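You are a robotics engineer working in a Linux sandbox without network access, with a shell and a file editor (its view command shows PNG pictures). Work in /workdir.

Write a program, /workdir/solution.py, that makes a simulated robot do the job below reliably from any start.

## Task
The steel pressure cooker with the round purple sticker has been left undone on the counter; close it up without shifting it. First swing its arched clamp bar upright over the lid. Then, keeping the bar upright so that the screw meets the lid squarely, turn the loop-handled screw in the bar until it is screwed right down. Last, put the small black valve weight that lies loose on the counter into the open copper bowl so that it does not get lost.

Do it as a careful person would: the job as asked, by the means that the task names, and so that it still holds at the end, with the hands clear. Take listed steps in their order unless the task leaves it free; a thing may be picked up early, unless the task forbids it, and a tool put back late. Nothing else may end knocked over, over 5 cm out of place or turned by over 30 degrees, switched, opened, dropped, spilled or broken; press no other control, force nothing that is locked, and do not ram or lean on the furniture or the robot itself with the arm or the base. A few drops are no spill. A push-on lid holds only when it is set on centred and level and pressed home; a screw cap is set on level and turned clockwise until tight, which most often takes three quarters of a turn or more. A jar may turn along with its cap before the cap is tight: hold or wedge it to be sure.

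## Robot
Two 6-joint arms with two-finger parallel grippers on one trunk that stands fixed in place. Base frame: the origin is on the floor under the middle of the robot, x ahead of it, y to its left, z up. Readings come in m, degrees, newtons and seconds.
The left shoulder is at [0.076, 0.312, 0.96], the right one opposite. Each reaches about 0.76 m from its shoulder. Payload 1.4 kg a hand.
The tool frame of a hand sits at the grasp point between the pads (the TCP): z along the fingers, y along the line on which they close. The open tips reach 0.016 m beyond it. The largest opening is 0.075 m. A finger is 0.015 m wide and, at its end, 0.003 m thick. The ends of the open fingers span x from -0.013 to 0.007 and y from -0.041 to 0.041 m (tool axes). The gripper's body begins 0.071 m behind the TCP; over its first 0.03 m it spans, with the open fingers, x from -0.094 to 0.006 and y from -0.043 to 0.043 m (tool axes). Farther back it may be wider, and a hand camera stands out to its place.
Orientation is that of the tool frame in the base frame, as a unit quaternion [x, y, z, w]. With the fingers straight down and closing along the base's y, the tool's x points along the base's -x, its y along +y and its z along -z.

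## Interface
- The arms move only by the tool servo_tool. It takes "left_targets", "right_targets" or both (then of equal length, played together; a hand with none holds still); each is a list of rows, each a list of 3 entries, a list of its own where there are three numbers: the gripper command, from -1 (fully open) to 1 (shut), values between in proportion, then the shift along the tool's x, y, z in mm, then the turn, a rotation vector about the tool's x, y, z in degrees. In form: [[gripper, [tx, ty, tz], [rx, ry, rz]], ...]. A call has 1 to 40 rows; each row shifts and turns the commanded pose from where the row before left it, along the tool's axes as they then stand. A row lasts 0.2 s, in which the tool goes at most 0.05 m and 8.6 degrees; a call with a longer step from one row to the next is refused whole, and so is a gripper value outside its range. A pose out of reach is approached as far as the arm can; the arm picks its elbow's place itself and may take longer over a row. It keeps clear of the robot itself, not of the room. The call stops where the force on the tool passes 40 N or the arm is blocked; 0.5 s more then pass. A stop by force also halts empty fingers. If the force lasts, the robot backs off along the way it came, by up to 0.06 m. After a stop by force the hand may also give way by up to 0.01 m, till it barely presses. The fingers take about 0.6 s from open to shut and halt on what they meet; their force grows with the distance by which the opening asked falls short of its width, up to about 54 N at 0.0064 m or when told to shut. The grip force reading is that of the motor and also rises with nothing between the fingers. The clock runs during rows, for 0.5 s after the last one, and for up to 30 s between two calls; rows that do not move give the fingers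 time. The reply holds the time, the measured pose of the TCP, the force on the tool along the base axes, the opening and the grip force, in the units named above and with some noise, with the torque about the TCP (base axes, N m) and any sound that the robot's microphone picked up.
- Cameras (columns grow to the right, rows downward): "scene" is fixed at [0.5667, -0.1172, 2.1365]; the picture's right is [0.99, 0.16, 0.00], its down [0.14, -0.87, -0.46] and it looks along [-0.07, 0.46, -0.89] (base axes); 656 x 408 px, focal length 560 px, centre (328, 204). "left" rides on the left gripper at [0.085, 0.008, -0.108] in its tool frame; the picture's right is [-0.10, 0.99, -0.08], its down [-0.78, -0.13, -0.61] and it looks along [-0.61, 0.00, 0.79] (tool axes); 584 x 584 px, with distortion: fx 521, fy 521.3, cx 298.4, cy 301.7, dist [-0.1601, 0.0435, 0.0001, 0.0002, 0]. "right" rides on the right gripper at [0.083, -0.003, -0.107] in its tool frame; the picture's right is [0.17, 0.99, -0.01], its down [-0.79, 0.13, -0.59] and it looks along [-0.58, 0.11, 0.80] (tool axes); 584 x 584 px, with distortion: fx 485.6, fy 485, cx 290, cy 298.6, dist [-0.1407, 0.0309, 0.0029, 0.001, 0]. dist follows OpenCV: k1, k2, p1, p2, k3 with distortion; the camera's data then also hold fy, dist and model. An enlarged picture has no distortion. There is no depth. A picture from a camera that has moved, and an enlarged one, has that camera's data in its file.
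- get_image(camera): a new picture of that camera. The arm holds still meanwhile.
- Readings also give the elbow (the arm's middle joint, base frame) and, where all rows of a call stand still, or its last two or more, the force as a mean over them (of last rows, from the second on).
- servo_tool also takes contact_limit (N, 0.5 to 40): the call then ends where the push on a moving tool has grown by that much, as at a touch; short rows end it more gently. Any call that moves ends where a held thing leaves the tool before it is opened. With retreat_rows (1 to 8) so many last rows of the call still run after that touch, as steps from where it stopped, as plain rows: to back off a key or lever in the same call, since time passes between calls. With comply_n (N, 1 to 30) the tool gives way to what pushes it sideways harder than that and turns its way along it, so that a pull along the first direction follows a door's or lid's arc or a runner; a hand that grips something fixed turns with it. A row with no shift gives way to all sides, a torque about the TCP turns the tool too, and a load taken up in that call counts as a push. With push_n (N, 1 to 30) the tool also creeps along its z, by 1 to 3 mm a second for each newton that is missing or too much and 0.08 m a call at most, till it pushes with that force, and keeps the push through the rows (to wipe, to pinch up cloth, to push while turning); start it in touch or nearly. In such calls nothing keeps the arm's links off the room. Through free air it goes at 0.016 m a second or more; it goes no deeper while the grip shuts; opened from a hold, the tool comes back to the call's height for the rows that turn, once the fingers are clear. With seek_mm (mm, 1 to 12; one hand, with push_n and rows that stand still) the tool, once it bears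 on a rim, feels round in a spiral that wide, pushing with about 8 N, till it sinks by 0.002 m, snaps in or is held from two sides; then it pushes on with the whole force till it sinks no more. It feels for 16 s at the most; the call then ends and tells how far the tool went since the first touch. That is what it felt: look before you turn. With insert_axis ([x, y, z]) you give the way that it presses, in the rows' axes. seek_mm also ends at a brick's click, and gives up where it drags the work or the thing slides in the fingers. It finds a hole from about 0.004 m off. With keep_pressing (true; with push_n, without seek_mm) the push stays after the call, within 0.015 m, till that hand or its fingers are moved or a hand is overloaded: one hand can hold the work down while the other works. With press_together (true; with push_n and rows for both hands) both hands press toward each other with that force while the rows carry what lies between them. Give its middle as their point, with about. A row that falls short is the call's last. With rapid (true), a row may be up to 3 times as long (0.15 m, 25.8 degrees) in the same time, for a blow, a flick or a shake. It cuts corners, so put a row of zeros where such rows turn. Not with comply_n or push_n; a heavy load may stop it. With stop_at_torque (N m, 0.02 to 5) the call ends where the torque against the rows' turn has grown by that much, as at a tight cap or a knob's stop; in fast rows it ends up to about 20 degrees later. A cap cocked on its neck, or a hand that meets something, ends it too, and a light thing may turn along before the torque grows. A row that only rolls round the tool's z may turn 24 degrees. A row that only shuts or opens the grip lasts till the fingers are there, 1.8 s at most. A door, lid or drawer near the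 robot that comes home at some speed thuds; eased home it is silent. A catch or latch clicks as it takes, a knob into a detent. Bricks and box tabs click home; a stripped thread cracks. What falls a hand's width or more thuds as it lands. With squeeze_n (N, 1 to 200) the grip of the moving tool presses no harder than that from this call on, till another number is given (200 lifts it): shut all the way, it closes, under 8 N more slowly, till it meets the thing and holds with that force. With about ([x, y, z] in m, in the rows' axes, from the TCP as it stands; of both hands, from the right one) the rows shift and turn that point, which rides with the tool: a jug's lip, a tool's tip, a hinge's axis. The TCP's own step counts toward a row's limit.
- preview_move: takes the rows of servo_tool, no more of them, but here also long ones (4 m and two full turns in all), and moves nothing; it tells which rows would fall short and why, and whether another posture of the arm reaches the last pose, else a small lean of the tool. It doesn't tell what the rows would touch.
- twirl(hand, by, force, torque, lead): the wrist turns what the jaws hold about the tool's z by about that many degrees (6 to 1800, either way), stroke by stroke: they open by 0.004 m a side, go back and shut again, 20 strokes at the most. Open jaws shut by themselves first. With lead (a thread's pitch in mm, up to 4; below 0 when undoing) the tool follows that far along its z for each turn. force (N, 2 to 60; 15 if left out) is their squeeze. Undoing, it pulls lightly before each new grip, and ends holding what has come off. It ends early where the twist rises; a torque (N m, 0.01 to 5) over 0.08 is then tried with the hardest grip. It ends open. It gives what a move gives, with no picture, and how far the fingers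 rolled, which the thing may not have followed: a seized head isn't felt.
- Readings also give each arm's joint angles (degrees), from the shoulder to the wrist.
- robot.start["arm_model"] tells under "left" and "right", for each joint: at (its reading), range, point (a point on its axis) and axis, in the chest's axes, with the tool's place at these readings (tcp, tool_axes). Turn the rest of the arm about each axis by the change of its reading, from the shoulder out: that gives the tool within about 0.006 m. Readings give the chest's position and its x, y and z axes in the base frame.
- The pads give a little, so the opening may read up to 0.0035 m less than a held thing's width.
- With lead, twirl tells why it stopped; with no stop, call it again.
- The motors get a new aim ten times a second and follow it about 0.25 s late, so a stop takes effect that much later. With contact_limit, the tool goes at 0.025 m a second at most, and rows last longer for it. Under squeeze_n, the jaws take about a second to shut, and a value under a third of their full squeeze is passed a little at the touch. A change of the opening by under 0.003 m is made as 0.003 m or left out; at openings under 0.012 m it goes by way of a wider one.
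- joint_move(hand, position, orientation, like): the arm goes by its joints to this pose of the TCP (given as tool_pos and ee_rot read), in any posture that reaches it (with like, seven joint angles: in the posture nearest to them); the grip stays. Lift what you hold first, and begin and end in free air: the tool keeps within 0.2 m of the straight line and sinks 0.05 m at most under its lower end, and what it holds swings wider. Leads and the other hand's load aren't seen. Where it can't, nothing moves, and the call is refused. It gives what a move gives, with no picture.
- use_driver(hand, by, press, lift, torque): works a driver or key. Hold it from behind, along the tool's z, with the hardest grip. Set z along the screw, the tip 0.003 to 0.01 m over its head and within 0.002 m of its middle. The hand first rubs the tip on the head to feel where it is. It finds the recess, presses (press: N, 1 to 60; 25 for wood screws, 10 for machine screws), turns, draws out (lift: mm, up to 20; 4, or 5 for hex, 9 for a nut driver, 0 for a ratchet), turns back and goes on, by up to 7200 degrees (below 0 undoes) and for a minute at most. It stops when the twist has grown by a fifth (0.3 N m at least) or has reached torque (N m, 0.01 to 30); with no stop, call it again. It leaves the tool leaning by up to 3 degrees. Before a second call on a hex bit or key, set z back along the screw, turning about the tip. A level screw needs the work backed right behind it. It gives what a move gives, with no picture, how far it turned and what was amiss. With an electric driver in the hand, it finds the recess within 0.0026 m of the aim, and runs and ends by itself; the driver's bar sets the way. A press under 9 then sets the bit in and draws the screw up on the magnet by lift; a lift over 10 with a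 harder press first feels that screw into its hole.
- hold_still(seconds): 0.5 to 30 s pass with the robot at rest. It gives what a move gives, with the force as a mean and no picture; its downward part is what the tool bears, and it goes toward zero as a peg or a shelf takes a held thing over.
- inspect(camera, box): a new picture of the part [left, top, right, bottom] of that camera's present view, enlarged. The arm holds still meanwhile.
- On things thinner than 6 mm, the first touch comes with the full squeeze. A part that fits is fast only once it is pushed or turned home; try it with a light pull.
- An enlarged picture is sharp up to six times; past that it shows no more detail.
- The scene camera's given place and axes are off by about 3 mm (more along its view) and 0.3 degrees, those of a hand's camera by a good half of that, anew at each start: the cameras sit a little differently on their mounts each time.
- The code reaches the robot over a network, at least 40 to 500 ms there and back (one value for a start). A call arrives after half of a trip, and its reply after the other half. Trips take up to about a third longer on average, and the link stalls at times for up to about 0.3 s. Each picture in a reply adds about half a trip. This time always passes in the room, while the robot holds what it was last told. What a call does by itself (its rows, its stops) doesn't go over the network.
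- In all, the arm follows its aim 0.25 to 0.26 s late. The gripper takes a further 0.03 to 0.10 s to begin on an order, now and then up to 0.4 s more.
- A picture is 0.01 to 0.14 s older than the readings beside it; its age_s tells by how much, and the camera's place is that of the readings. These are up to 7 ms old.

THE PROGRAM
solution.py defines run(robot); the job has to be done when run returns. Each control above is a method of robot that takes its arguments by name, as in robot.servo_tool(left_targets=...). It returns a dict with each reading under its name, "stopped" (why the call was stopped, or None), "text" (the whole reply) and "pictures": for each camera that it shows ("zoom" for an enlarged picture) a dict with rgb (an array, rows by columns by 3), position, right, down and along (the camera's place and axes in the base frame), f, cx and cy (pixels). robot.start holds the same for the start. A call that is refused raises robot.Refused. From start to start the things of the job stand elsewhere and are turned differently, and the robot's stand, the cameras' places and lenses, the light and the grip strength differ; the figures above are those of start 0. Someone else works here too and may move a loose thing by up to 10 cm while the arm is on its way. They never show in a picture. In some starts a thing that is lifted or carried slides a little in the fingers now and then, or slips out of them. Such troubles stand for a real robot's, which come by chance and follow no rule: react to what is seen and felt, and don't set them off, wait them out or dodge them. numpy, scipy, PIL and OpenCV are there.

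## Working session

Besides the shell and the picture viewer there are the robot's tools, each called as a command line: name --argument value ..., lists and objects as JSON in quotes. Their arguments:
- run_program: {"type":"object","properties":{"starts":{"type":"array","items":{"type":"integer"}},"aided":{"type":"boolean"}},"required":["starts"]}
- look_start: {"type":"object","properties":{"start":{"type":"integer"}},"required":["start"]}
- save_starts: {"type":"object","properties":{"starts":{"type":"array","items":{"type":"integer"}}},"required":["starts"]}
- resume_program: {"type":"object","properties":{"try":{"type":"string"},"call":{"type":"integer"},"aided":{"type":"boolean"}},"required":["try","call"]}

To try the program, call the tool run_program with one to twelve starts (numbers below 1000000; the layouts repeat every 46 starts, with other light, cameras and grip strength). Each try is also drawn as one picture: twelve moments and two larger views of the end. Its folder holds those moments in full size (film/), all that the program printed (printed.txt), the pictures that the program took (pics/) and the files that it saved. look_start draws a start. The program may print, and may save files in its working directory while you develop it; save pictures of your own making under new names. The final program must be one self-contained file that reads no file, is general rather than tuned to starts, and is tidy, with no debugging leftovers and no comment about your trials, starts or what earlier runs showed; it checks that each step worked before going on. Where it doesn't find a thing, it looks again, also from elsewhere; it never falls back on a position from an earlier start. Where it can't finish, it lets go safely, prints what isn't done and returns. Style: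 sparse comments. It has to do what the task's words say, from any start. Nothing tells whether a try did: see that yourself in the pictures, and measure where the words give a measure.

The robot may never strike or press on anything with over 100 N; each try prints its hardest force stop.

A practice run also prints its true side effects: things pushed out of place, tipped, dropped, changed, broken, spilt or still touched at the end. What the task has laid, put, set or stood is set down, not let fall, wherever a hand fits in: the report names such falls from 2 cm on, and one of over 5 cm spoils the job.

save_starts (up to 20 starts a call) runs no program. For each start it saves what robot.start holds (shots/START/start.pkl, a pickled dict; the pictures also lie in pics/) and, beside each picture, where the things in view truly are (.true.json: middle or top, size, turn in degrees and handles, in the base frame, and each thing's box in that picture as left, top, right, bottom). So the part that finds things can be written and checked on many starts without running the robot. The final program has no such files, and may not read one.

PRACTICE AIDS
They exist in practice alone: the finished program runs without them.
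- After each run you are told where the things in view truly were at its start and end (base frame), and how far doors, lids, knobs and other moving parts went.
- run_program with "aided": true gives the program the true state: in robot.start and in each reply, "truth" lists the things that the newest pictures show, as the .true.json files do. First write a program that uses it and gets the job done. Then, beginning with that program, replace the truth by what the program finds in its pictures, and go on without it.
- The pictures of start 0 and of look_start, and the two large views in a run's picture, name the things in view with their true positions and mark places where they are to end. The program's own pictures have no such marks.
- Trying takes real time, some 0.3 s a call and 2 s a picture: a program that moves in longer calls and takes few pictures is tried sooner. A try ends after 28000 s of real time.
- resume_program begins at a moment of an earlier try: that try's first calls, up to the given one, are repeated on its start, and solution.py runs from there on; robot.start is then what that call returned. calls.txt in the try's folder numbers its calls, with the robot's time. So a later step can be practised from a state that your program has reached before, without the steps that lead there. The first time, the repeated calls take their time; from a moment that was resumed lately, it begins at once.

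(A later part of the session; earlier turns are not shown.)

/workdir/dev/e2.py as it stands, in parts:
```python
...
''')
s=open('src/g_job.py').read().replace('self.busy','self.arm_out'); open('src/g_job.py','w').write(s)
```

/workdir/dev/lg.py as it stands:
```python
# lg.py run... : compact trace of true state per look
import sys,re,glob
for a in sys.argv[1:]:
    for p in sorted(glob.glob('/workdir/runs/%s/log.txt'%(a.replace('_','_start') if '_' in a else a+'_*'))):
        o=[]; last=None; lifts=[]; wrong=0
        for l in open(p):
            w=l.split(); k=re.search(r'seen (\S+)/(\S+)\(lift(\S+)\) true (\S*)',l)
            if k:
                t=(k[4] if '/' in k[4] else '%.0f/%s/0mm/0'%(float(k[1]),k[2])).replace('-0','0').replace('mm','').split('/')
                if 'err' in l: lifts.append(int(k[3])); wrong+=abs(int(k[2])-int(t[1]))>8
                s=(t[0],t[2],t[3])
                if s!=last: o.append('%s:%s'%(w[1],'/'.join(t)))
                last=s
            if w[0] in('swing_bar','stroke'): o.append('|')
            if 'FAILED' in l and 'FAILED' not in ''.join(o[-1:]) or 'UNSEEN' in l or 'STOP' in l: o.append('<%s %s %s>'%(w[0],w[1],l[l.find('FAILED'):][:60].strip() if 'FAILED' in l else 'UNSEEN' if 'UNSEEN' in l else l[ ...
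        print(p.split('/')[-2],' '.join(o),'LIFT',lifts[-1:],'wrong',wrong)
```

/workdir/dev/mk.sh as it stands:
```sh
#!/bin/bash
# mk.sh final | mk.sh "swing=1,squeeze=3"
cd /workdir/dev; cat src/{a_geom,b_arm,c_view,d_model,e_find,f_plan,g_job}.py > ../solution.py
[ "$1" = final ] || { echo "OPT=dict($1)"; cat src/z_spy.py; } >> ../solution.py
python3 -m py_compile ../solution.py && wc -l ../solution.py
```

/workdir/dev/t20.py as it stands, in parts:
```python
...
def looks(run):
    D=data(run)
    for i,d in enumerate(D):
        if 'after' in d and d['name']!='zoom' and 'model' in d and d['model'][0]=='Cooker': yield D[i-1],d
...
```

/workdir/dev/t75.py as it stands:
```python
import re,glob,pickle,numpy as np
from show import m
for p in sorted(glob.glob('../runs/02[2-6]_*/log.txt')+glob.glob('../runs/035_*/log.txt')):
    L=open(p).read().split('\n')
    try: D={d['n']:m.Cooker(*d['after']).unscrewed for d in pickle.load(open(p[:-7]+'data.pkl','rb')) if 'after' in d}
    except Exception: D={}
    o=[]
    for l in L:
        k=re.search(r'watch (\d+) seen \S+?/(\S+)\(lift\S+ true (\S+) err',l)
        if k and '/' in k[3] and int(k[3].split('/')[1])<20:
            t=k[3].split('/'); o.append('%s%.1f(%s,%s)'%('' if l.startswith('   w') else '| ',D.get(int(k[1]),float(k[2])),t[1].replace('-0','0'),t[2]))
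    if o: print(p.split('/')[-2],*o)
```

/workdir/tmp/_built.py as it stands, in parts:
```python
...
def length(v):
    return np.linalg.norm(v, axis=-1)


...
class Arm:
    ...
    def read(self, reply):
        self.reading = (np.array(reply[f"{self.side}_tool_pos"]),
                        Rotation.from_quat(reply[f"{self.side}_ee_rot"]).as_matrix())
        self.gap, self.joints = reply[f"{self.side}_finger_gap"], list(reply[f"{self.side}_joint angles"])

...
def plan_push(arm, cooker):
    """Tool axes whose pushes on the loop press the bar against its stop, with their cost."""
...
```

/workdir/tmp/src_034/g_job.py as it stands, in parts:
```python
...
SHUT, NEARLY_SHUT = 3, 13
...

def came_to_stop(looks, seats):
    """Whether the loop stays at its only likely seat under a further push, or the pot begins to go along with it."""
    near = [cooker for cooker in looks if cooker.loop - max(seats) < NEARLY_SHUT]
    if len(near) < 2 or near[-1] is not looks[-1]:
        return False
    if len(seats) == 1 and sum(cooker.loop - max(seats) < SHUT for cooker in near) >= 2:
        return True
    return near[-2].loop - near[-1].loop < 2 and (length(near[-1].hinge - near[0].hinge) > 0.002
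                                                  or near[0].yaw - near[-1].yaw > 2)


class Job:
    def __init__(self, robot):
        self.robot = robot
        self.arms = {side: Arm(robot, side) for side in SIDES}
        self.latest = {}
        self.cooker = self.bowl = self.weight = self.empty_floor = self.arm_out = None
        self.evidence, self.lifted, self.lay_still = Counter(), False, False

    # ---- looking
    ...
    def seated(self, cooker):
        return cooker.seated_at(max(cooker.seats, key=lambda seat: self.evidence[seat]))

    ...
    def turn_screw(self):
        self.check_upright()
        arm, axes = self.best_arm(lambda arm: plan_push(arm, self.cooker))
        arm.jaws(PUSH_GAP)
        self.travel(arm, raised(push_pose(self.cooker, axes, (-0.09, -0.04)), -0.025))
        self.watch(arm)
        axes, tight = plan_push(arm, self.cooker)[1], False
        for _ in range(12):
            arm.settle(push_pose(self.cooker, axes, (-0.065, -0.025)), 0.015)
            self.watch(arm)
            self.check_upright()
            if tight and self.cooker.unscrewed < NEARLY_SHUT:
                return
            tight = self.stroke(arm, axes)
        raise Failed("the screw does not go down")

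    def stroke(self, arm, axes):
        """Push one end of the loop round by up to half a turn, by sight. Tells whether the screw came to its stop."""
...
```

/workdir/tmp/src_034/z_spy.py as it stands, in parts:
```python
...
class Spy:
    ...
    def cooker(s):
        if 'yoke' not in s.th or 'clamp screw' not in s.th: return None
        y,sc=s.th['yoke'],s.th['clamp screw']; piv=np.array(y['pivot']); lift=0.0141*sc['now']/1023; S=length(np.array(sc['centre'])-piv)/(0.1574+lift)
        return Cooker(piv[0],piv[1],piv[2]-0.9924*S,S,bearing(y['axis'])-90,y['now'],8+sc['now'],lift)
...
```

```bash
cd /workdir/dev; cat ed.py; python3 - <<'E'
p='src/g_job.py'; s=open(p).read()
a=s.index('def came_to_stop'); b=s.index('class Job')
s=s[:a]+'''def came_to_stop(looks, seats):
    """Whether the loop has come to its only likely seat, or the pot begins to go along with it."""
    near = [cooker for cooker in looks if cooker.loop - max(seats) < NEARLY_SHUT]
    if not near or near[-1] is not looks[-1]:
        return False
    left = np.array([cooker.loop - max(seats) for cooker in near])
    if len(seats) == 1 and (left[-1] < 1 or np.sum(left < SHUT) >= 2):
        return True
    dragged = length(near[-1].hinge - near[0].hinge) > 0.002 or near[0].yaw - near[-1].yaw > 2
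    return dragged and left[-2] - left[-1] < 2


'''+s[b:]
old='''        axes, tight = plan_push(arm, self.cooker)[1], False
'''
new='''        axes, stopped_at = plan_push(arm, self.cooker)[1], None
'''
assert s.count(old)==1; s=s.replace(old,new)
old='''            if tight and self.cooker.unscrewed < NEARLY_SHUT:
                return
            tight = self.stroke(arm, axes)
'''
new='''            if stopped_at is not None and self.cooker.unscrewed < max(stopped_at, 0) + 2 * SHUT:
                return
            tight = self.stroke(arm, axes)
            stopped_at = self.seated(self.cooker).unscrewed if tight else None
'''
assert s.count(old)==1; s=s.replace(old,new)
open(p,'w').write(s)
E
sed -n '/def seats/,/def frame/p;/def unscrewed/,+4p;/def seated_at/,+4p' src/d_model.py | head -60; ./mk.sh "attempts=5,noweight=1"
```

```text
def sub(f,a,b):
    s=open(f'src/{f}.py').read(); assert s.count(a)==1,(f,a,s.count(a)); open(f'src/{f}.py','w').write(s.replace(a,b))
def cut(f,a,b,new):
    s=open(f'src/{f}.py').read(); i=s.index(a); j=s.index(b,i) if b else len(s); open(f'src/{f}.py','w').write(s[:i]+new+s[j:])
    def unscrewed(self):
        return 360 * self.lift / THREAD_PITCH

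    @property
    def seat(self):
    def seats(self):
        """The seats that go with the loop's angle, half a turn apart, the nearest first."""
        return [SHUT_ANGLE + 180 * (int((self.loop + 22 - SHUT_ANGLE) // 180) - more) for more in range(9)]

    def seated_at(self, seat):
    def seated_at(self, seat):
        return self._replace(lift=(self.loop - seat) * THREAD_PITCH / 360)
        return self._replace(lift=(self.loop - seat) * THREAD_PITCH / 360)


    def facing(self, yaw):
    def facing(self, yaw):
        """An upright bar looks the same from both sides."""
        """An upright bar looks the same from both sides."""
        if self.tilt < 3 and abs(wrap(self.yaw - yaw)) > 90:
            return self._replace(yaw=self.yaw + 180, tilt=-self.tilt)
        return self

    def pot_clearance(self, points):
        local = (points - self.hinge) / self.scale
        radius, height = length(local[:, :2]), local[:, 2]
        return self.scale * np.maximum(radius - np.interp(height, [0, 0.04], [0.08, 0.064]),
                                       height - np.interp(radius, [0.04, 0.064], [0.085, 0.055])).min()

    def clearance(self, points):
        local = (points - self.hinge) @ self.frame(self.tilt) / self.scale
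        loop = (SCREW_RODS[::3, :3] + self.lift * UP) @ turn(UP, -self.loop)
        return min(self.pot_clearance(points), cdist(local, np.r_[YOKE_RODS[::2, :3], loop]).min() - 0.01)

    def lid_outline(self, eye):
        rim, tangents, _ = ring(self.point(LID_HEIGHT), LID_RADIUS * self.scale, 70)
        facing = np.sum(unit(eye - rim) * (UP + 0.5 * np.cross(tangents, UP)), axis=1) > 0
        return joined((rim, tangents, facing), ring(self.point(CUP_HEIGHT), CUP_RADIUS * self.scale, 14))

    def yoke_outline(self, eye):
        heights = np.r_[np.linspace(0.127, 0.136 + self.lift, 9), np.linspace(0.083, 0.097, 5)]
        spindle = np.array([(0, 0, z, ROD_RADIUS, ROD_RADIUS, 0, 0, 1) for z in heights])
        return rod_outline(np.r_[spindle, YOKE_RODS], self.hinge, self.frame(self.tilt), self.scale, eye)

    def outline(self, eye):
        frame = self.frame(self.tilt) @ turn(UP, self.loop)
        return joined(rod_outline(SCREW_RODS, self.point(self.lift, self.tilt), frame, self.scale, eye),
                      self.yoke_outline(eye), self.lid_outline(eye))


class Lid(Cooker):
    outline = Cooker.lid_outline


class Yoke(Cooker):
    outline = Cooker.yoke_outline


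class Fingertips(NamedTuple):
    pose: tuple
1607 ../solution.py
```

run_program --starts '[1055,73,83,65,30,29]' --aided true

```text
start 1055: the program ran to its end; ended at 289 s after 197 calls; force stops 0; side effects: none; picture: runs/036_start1055/film.png
truly, at the start (base frame, m): yoke of the sixth steel pressure cooker from the l middle [0.545, 0.112, 1.108], turned to 70.0 degrees (shut 0.0, open 70.0); clamp screw of the sixth steel pressure cooker fro middle [0.492, 0.048, 1.138], turned to 1023.1 degrees (shut 0.0, open 1080.0); pressure cooker valve weight middle [0.58, 0.502, 0.985], turned -54.0 degrees; copper weighing bowl middle [0.739, 0.459, 1.002], turned 122.0 degrees; clamp spindle of the sixth steel pressure cooker f middle [0.526, 0.089, 1.119], slid to 0.0153 (shut 0.0, open 0.018); steel pressure cooker middle [0.603, 0.183, 1.051], turned -39.0 degrees; pressure cooker lid middle [0.603, 0.183, 1.148], turned -39.0 degrees
truly, at the end (base frame, m): yoke of the sixth steel pressure cooker from the l middle [0.601, 0.182, 1.173], turned to 0.0 degrees (shut 0.0, open 70.0); clamp screw of the sixth steel pressure cooker fro middle [0.601, 0.182, 1.245], turned to -0.0 degrees (shut 0.0, open 1080.0); pressure cooker valve weight middle [0.58, 0.502, 0.985], turned -54.0 degrees; copper weighing bowl middle [0.739, 0.459, 1.002], turned 122.0 degrees; clamp spindle of the sixth steel pressure cooker f middle [0.601, 0.182, 1.188], slid to -0.0 (shut 0.0, open 0.018); pressure cooker lid middle [0.601, 0.182, 1.148], turned -39.0 degrees; steel pressure cooker middle [0.601, 0.182, 1.051], turned -39.0 degrees
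truly, parts that move: yoke of the sixth steel pressure cooker from the l turns from 0 (shut) to 70 (open) degrees: 70 at the start, -0 to 70 on the way, 0 at the end; clamp screw of the sixth steel pressure cooker fro turns from 0 (shut) to 1080 (open) degrees: 1023.1 at the start, -0 to 1023.1 on the way, -0 at the end; clamp spindle of the sixth steel pressure cooker f slides from 0 (shut) to 18 (open) mm: 15.3 at the start, -0 to 15.3 on the way, -0 at the end
Done: the cooker is closed and the valve weight is in the bowl.
END 0/0/2mm/0 cpu 91

start 73: the program ran to its end; ended at 322 s after 224 calls; force stops 0; side effects: none; picture: runs/036_start73/film.png
truly, at the start (base frame, m): yoke of the sixth steel pressure cooker from the l middle [0.577, 0.018, 1.073], turned to 70.0 degrees (shut 0.0, open 70.0); clamp screw of the sixth steel pressure cooker fro middle [0.498, 0.024, 1.102], turned to 1023.1 degrees (shut 0.0, open 1080.0); pressure cooker valve weight middle [0.56, 0.243, 0.953], turned 36.0 degrees; copper weighing bowl middle [0.713, 0.292, 0.969], turned 133.0 degrees; left stock cupboard door middle [0.492, 0.204, 0.535], turned to 0.0 degrees (shut 0.0, open 108.0); clamp spindle of the sixth steel pressure cooker f middle [0.549, 0.02, 1.083], slid to 0.0149 (shut 0.0, open 0.017); right stock cupboard door middle [0.546, -0.263, 0.535], turned to 0.0 degrees (shut 0.0, open 108.0)
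truly, at the end (base frame, m): yoke of the sixth steel pressure cooker from the l middle [0.672, 0.015, 1.135], turned to 0.0 degrees (shut 0.0, open 70.0); clamp screw of the sixth steel pressure cooker fro middle [0.672, 0.015, 1.205], turned to 0.0 degrees (shut 0.0, open 1080.0); pressure cooker valve weight middle [0.56, 0.243, 0.953], turned 36.0 degrees; copper weighing bowl middle [0.713, 0.292, 0.969], turned 133.0 degrees
truly, parts that move: yoke of the sixth steel pressure cooker from the l turns from 0 (shut) to 70 (open) degrees: 70 at the start, -0 to 70 on the way, 0 at the end; clamp screw of the sixth steel pressure cooker fro turns from 0 (shut) to 1080 (open) degrees: 1023.1 at the start, -0 to 1023.2 on the way, 0 at the end; left stock cupboard door turns from 0 (shut) to 108 (open) degrees: 0 at the start, 0 to 0 on the way, 0 at the end; clamp spindle of the sixth steel pressure cooker f slides from 0 (shut) to 17 (open) mm: 14.9 at the start, 0 to 14.9 on the way, -0 at the end; right stock cupboard door turns from 0 (shut) to 108 (open) degrees: 0 at the start, 0 to 0 on the way, 0 at the end
Done: the cooker is closed and the valve weight is in the bowl.
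END 0/0/7mm/-6 cpu 108

start 83: the program ran to its end; ended at 304 s after 200 calls; force stops 0; side effects: none; picture: runs/036_start83/film.png
truly, at the start (base frame, m): yoke of the sixth steel pressure cooker from the l middle [0.663, 0.094, 1.076], turned to 70.0 degrees (shut 0.0, open 70.0); clamp screw of the sixth steel pressure cooker fro middle [0.585, 0.075, 1.105], turned to 1023.1 degrees (shut 0.0, open 1080.0); pressure cooker valve weight middle [0.603, 0.324, 0.956], turned 112.0 degrees; copper weighing bowl middle [0.643, 0.457, 0.972], turned -21.0 degrees; coin middle [0.399, 0.644, 0.947], turned -87.0 degrees; card reader enter key middle [0.427, 0.701, 0.972], slid to -0.0 (shut 0.0, open 0.002); card reader cancel key middle [0.402, 0.725, 0.972], slid to -0.0 (shut 0.0, open 0.002); card reader five key middle [0.438, 0.737, 0.978], slid to -0.0 (shut 0.0, open 0.002); coin middle [0.511, 0.711, 0.947], turned 162.0 degrees; card reader middle [0.468, 0.769, 0.974], turned -43.0 degrees
truly, at the end (base frame, m): yoke of the sixth steel pressure cooker from the l middle [0.751, 0.115, 1.139], turned to 0.0 degrees (shut 0.0, open 70.0); clamp screw of the sixth steel pressure cooker fro middle [0.751, 0.115, 1.209], turned to 0.0 degrees (shut 0.0, open 1080.0); pressure cooker valve weight middle [0.603, 0.324, 0.956], turned 112.0 degrees; copper weighing bowl middle [0.643, 0.457, 0.972], turned -21.0 degrees
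truly, parts that move: yoke of the sixth steel pressure cooker from the l turns from 0 (shut) to 70 (open) degrees: 70 at the start, -0 to 70 on the way, 0 at the end; clamp screw of the sixth steel pressure cooker fro turns from 0 (shut) to 1080 (open) degrees: 1023.1 at the start, -0 to 1023.1 on the way, 0 at the end; card reader enter key slides from 0 (shut) to 2 (open) mm: -0 at the start, -0 to -0 on the way, -0 at the end; card reader cancel key slides from 0 (shut) to 2 (open) mm: -0 at the start, -0 to -0 on the way, -0 at the end; card reader five key slides from 0 (shut) to 2 (open) mm: -0 at the start, -0 to -0 on the way, -0 at the end; clamp spindle of the sixth steel pressure cooker f slides from 0 (shut) to 17 (open) mm: 15 at the start, 0 to 15 on the way, -0 at the end; shop scale tare button slides from 0 (shut) to 2 (open) mm: -0 at the start, -0 to -0 on the way, -0 at the end
Done: the cooker is closed and the valve weight is in the bowl.
END 0/0/1mm/-1 cpu 90

start 65: the program ran to its end; ended at 318 s after 212 calls; force stops 0; side effects: none; picture: runs/036_start65/film.png
truly, at the start (base frame, m): yoke of the sixth steel pressure cooker from the l middle [0.595, -0.06, 1.059], turned to 70.0 degrees (shut 0.0, open 70.0); clamp screw of the sixth steel pressure cooker fro middle [0.517, -0.063, 1.088], turned to 1023.1 degrees (shut 0.0, open 1080.0); pressure cooker valve weight middle [0.753, 0.107, 0.943], turned 4.0 degrees; copper weighing bowl middle [0.778, 0.231, 0.958], turned -132.0 degrees; clamp spindle of the sixth steel pressure cooker f middle [0.567, -0.061, 1.07], slid to 0.0146 (shut 0.0, open 0.017); right stock cupboard door middle [0.54, -0.315, 0.533], turned to 0.0 degrees (shut 0.0, open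 108.0); left stock cupboard door middle [0.5, 0.144, 0.533], turned to 0.0 degrees (shut 0.0, open 108.0)
truly, at the end (base frame, m): yoke of the sixth steel pressure cooker from the l middle [0.685, -0.054, 1.121], turned to 0.0 degrees (shut 0.0, open 70.0); clamp screw of the sixth steel pressure cooker fro middle [0.685, -0.054, 1.189], turned to -0.0 degrees (shut 0.0, open 1080.0); pressure cooker valve weight middle [0.753, 0.107, 0.943], turned 4.0 degrees; copper weighing bowl middle [0.778, 0.231, 0.958], turned -132.0 degrees
truly, parts that move: yoke of the sixth steel pressure cooker from the l turns from 0 (shut) to 70 (open) degrees: 70 at the start, -0 to 70 on the way, 0 at the end; clamp screw of the sixth steel pressure cooker fro turns from 0 (shut) to 1080 (open) degrees: 1023.1 at the start, -0 to 1023.2 on the way, -0 at the end; clamp spindle of the sixth steel pressure cooker f slides from 0 (shut) to 17 (open) mm: 14.6 at the start, 0 to 14.6 on the way, -0 at the end; right stock cupboard door turns from 0 (shut) to 108 (open) degrees: 0 at the start, 0 to 0 on the way, 0 at the end; left stock cupboard door turns from 0 (shut) to 108 (open) degrees: 0 at the start, 0 to 0 on the way, 0 at the end; counter kettle bail turns from 0 (shut) to 70 (open) degrees: -0 at the start, -0 to -0 on the way, -0 at the end; shop scale tare button slides from 0 (shut) to 2 (open) mm: -0 at the start, -0 to -0 on the way, -0 at the end
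Done: the cooker is closed and the valve weight is in the bowl.
END 0/0/4mm/-3 cpu 89

start 30: the program ran to its end; ended at 316 s after 209 calls; force stops 0; side effects: none; picture: runs/036_start30/film.png
truly, at the start (base frame, m): yoke of the sixth steel pressure cooker from the l middle [0.614, -0.031, 1.081], turned to 70.0 degrees (shut 0.0, open 70.0); clamp screw of the sixth steel pressure cooker fro middle [0.566, -0.096, 1.111], turned to 1023.1 degrees (shut 0.0, open 1080.0); pressure cooker valve weight middle [0.514, 0.208, 0.961], turned 94.0 degrees; copper weighing bowl middle [0.718, 0.385, 0.977], turned 43.0 degrees; left stock cupboard door middle [0.493, 0.23, 0.539], turned to 0.0 degrees (shut 0.0, open 108.0); right stock cupboard door middle [0.541, -0.241, 0.539], turned to 0.0 degrees (shut 0.0, open 108.0); clamp spindle of the sixth steel pressure cooker f middle [0.597, -0.054, 1.092], slid to 0.015 (shut 0.0, open 0.017)
truly, at the end (base frame, m): yoke of the sixth steel pressure cooker from the l middle [0.663, 0.044, 1.144], turned to 0.1 degrees (shut 0.0, open 70.0); clamp screw of the sixth steel pressure cooker fro middle [0.663, 0.044, 1.215], turned to 0.0 degrees (shut 0.0, open 1080.0); pressure cooker valve weight middle [0.514, 0.208, 0.961], turned 94.0 degrees; copper weighing bowl middle [0.718, 0.385, 0.977], turned 43.0 degrees; clamp spindle of the sixth steel pressure cooker f middle [0.663, 0.044, 1.159], slid to -0.0 (shut 0.0, open 0.017); pressure cooker lid middle [0.663, 0.044, 1.12], turned -45.0 degrees
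truly, parts that move: yoke of the sixth steel pressure cooker from the l turns from 0 (shut) to 70 (open) degrees: 70 at the start, -0 to 70 on the way, 0.1 at the end; clamp screw of the sixth steel pressure cooker fro turns from 0 (shut) to 1080 (open) degrees: 1023.1 at the start, -0 to 1023.1 on the way, 0 at the end; left stock cupboard door turns from 0 (shut) to 108 (open) degrees: 0 at the start, 0 to 0 on the way, 0 at the end; right stock cupboard door turns from 0 (shut) to 108 (open) degrees: 0 at the start, 0 to 0 on the way, 0 at the end; clamp spindle of the sixth steel pressure cooker f slides from 0 (shut) to 17 (open) mm: 15 at the start, -0 to 15 on the way, -0 at the end
Done: the cooker is closed and the valve weight is in the bowl.
END 0/0/5mm/-9 cpu 93

start 29: the program ran to its end; ended at 293 s after 181 calls; force stops 0; side effects: none; picture: runs/036_start29/film.png
truly, at the start (base frame, m): yoke of the sixth steel pressure cooker from the l middle [0.621, 0.07, 0.999], turned to 70.0 degrees (shut 0.0, open 70.0); clamp screw of the sixth steel pressure cooker fro middle [0.564, 0.118, 1.026], turned to 1023.1 degrees (shut 0.0, open 1080.0); pressure cooker valve weight middle [0.687, 0.212, 0.889], turned -75.0 degrees; copper weighing bowl middle [0.782, 0.297, 0.904], turned -93.0 degrees; clamp spindle of the sixth steel pressure cooker f middle [0.601, 0.087, 1.009], slid to 0.0138 (shut 0.0, open 0.016); steel pressure cooker middle [0.684, 0.017, 0.948], turned -130.0 degrees; right stock cupboard door middle [0.545, -0.235, 0.501], turned to 0.0 degrees (shut 0.0, open 108.0); pressure cooker lid middle [0.684, 0.017, 1.035], turned -130.0 degrees; left stock cupboard door middle [0.537, 0.201, 0.501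], turned to 0.0 degrees (shut 0.0, open 108.0)
truly, at the end (base frame, m): yoke of the sixth steel pressure cooker from the l middle [0.692, 0.013, 1.057], turned to 0.0 degrees (shut 0.0, open 70.0); clamp screw of the sixth steel pressure cooker fro middle [0.692, 0.013, 1.122], turned to 1.5 degrees (shut 0.0, open 1080.0); pressure cooker valve weight middle [0.687, 0.212, 0.889], turned -75.0 degrees; copper weighing bowl middle [0.782, 0.297, 0.904], turned -93.0 degrees
truly, parts that move: yoke of the sixth steel pressure cooker from the l turns from 0 (shut) to 70 (open) degrees: 70 at the start, -0 to 70 on the way, 0 at the end; clamp screw of the sixth steel pressure cooker fro turns from 0 (shut) to 1080 (open) degrees: 1023.1 at the start, 1.5 to 1023.3 on the way, 1.5 at the end; clamp spindle of the sixth steel pressure cooker f slides from 0 (shut) to 16 (open) mm: 13.8 at the start, 0 to 13.8 on the way, 0 at the end; right stock cupboard door turns from 0 (shut) to 108 (open) degrees: 0 at the start, 0 to 0 on the way, 0 at the end; left stock cupboard door turns from 0 (shut) to 108 (open) degrees: 0 at the start, 0 to 0 on the way, 0 at the end; shop scale tare button slides from 0 (shut) to 2 (open) mm: -0 at the start, -0 to -0 on the way, -0 at the end; counter kettle bail turns from 0 (shut) to 70 (open) degrees: -0 at the start, -0 to -0 on the way, -0 at the end
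Done: the cooker is closed and the valve weight is in the bowl.
END 0/2/9mm/-2 cpu 83
```

```bash
cd /workdir/dev; python3 lg.py 036 | cut -c1-420; sed -i "s#glob.glob('../runs/02\[2-6\]_\*/log.txt')+glob.glob('../runs/035_\*/log.txt')#glob.glob('../runs/036_*/log.txt')#" t75.py; python3 t75.py
```

```text
036_start1055 14:70/1023/0/0 23:70/1012/1/2 25:58/1012/1/2 27:40/1012/1/1 29:22/1012/2/0 31:7/1012/2/0 33:2/1012/2/0 35:0/1012/2/0 | | <STOP 0 TIP [5, 12, 0]> | | | <STOP 0 TIP [6, 12, 0]> | | <STOP 0 TIP [1, 8, 0]> | <STOP 0 TIP [3, 9, 0]> LIFT [99] wrong 0
036_start29 14:70/1023/0/0 26:65/1022/9/-3 28:37/1020/8/-2 30:23/1019/8/-2 32:7/1018/8/-2 34:0/1017/9/-2 40:1/1017/8/-2 | 59:0/915/8/-2 | 81:0/726/9/-2 | | | | | LIFT [98] wrong 1
036_start30 15:70/1023/0/0 28:70/1013/1/1 30:61/1013/1/1 32:39/1013/1/0 34:20/1013/1/0 36:6/1013/4/-3 38:1/1013/4/-3 40:0/1013/4/-3 | | | | | | | 199:0/0/5/-9 | LIFT [98] wrong 3
036_start65 14:70/1023/0/0 27:63/1023/3/-2 29:38/1022/2/-1 31:21/1022/2/-1 33:8/1021/2/-1 35:2/1021/2/-1 37:0/1021/2/-1 | | | | 113:2/613/2/-1 124:0/531/2/-1 | | | 204:0/0/4/-3 | LIFT [96] wrong 1
036_start73 14:70/1023/0/0 23:70/1023/0/-1 25:64/1023/4/-4 27:40/1023/3/-2 29:22/1022/2/-1 31:9/1022/2/-1 33:2/1022/2/-1 35:1/1022/2/-1 | | 63:0/981/2/-1 | | | <STOP 0 TIP [6, 3, 0]> | <STOP 0 TIP [7, 2, 0]> | | <STOP 0 TIP [6, 3, 0]> 210:0/2/3/-1 213:0/0/3/-2 216:0/0/5/-4 | 221:0/0/7/-6 LIFT [98] wrong 4
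036_start83 14:70/1023/0/0 28:57/1023/1/1 30:39/1023/1/1 32:22/1023/1/1 34:7/1023/1/1 36:2/1023/1/1 38:1/1023/1/1 44:7/1023/1/1 | | 64:0/977/1/1 | | 107:4/620/1/1 118:0/552/1/1 | | | 173:3/76/1/1 183:0/19/1/1 192:0/0/1/-1 | LIFT [98] wrong 0
036_start1055 11.9(12,2mm) 5.1(6,2mm) -0.9(0,2mm) | -0.1(0,2mm)
036_start29 2.8(2,9mm) 1.4(2,9mm) | 1.9(2,9mm)
036_start30 8.4(10,4mm) 4.4(5,4mm) -2.8(0,4mm) 540.1(0,4mm) 539.4(0,5mm) | -0.0(0,5mm)
036_start65 14.9(15,2mm) 9.2(10,2mm) 0.7(0,2mm) 1.8(0,4mm) | 1.4(0,4mm)
036_start73 2.5(2,3mm) 0.5(0,3mm) 0.7(0,5mm) | 1.5(0,7mm)
036_start83 18.5(19,1mm) 15.9(16,1mm) 11.8(11,1mm) -0.1(0,1mm) | 0.1(0,1mm)
```

```bash
cd /workdir/dev; ./mk.sh final; awk 'length>120' ../solution.py | wc -l; cp ../solution.py ../tmp/solution_037.py; rm -rf ../tmp/src_037; cp -r src ../tmp/src_037; grep -n "truth\|open(\|pickle\|OPT\|sleep" ../solution.py; grep -n "print(" ../solution.py; python3 -m pyflakes ../solution.py 2>&1 | head
```

```text
1521 ../solution.py
0
1506:                print("Trouble:", trouble)
1514:        print("Not done: the cooker is not closed, and the valve weight is not in the bowl.")
1516:        print("Not done: the cooker is closed, but the valve weight is not in the bowl.")
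1518:        print("Not done: the valve weight is in the bowl, but the cooker no longer shows as closed.")
1520:        print("Done: the cooker is closed and the valve weight is in the bowl.")
python3.13: No module named pyflakes
```

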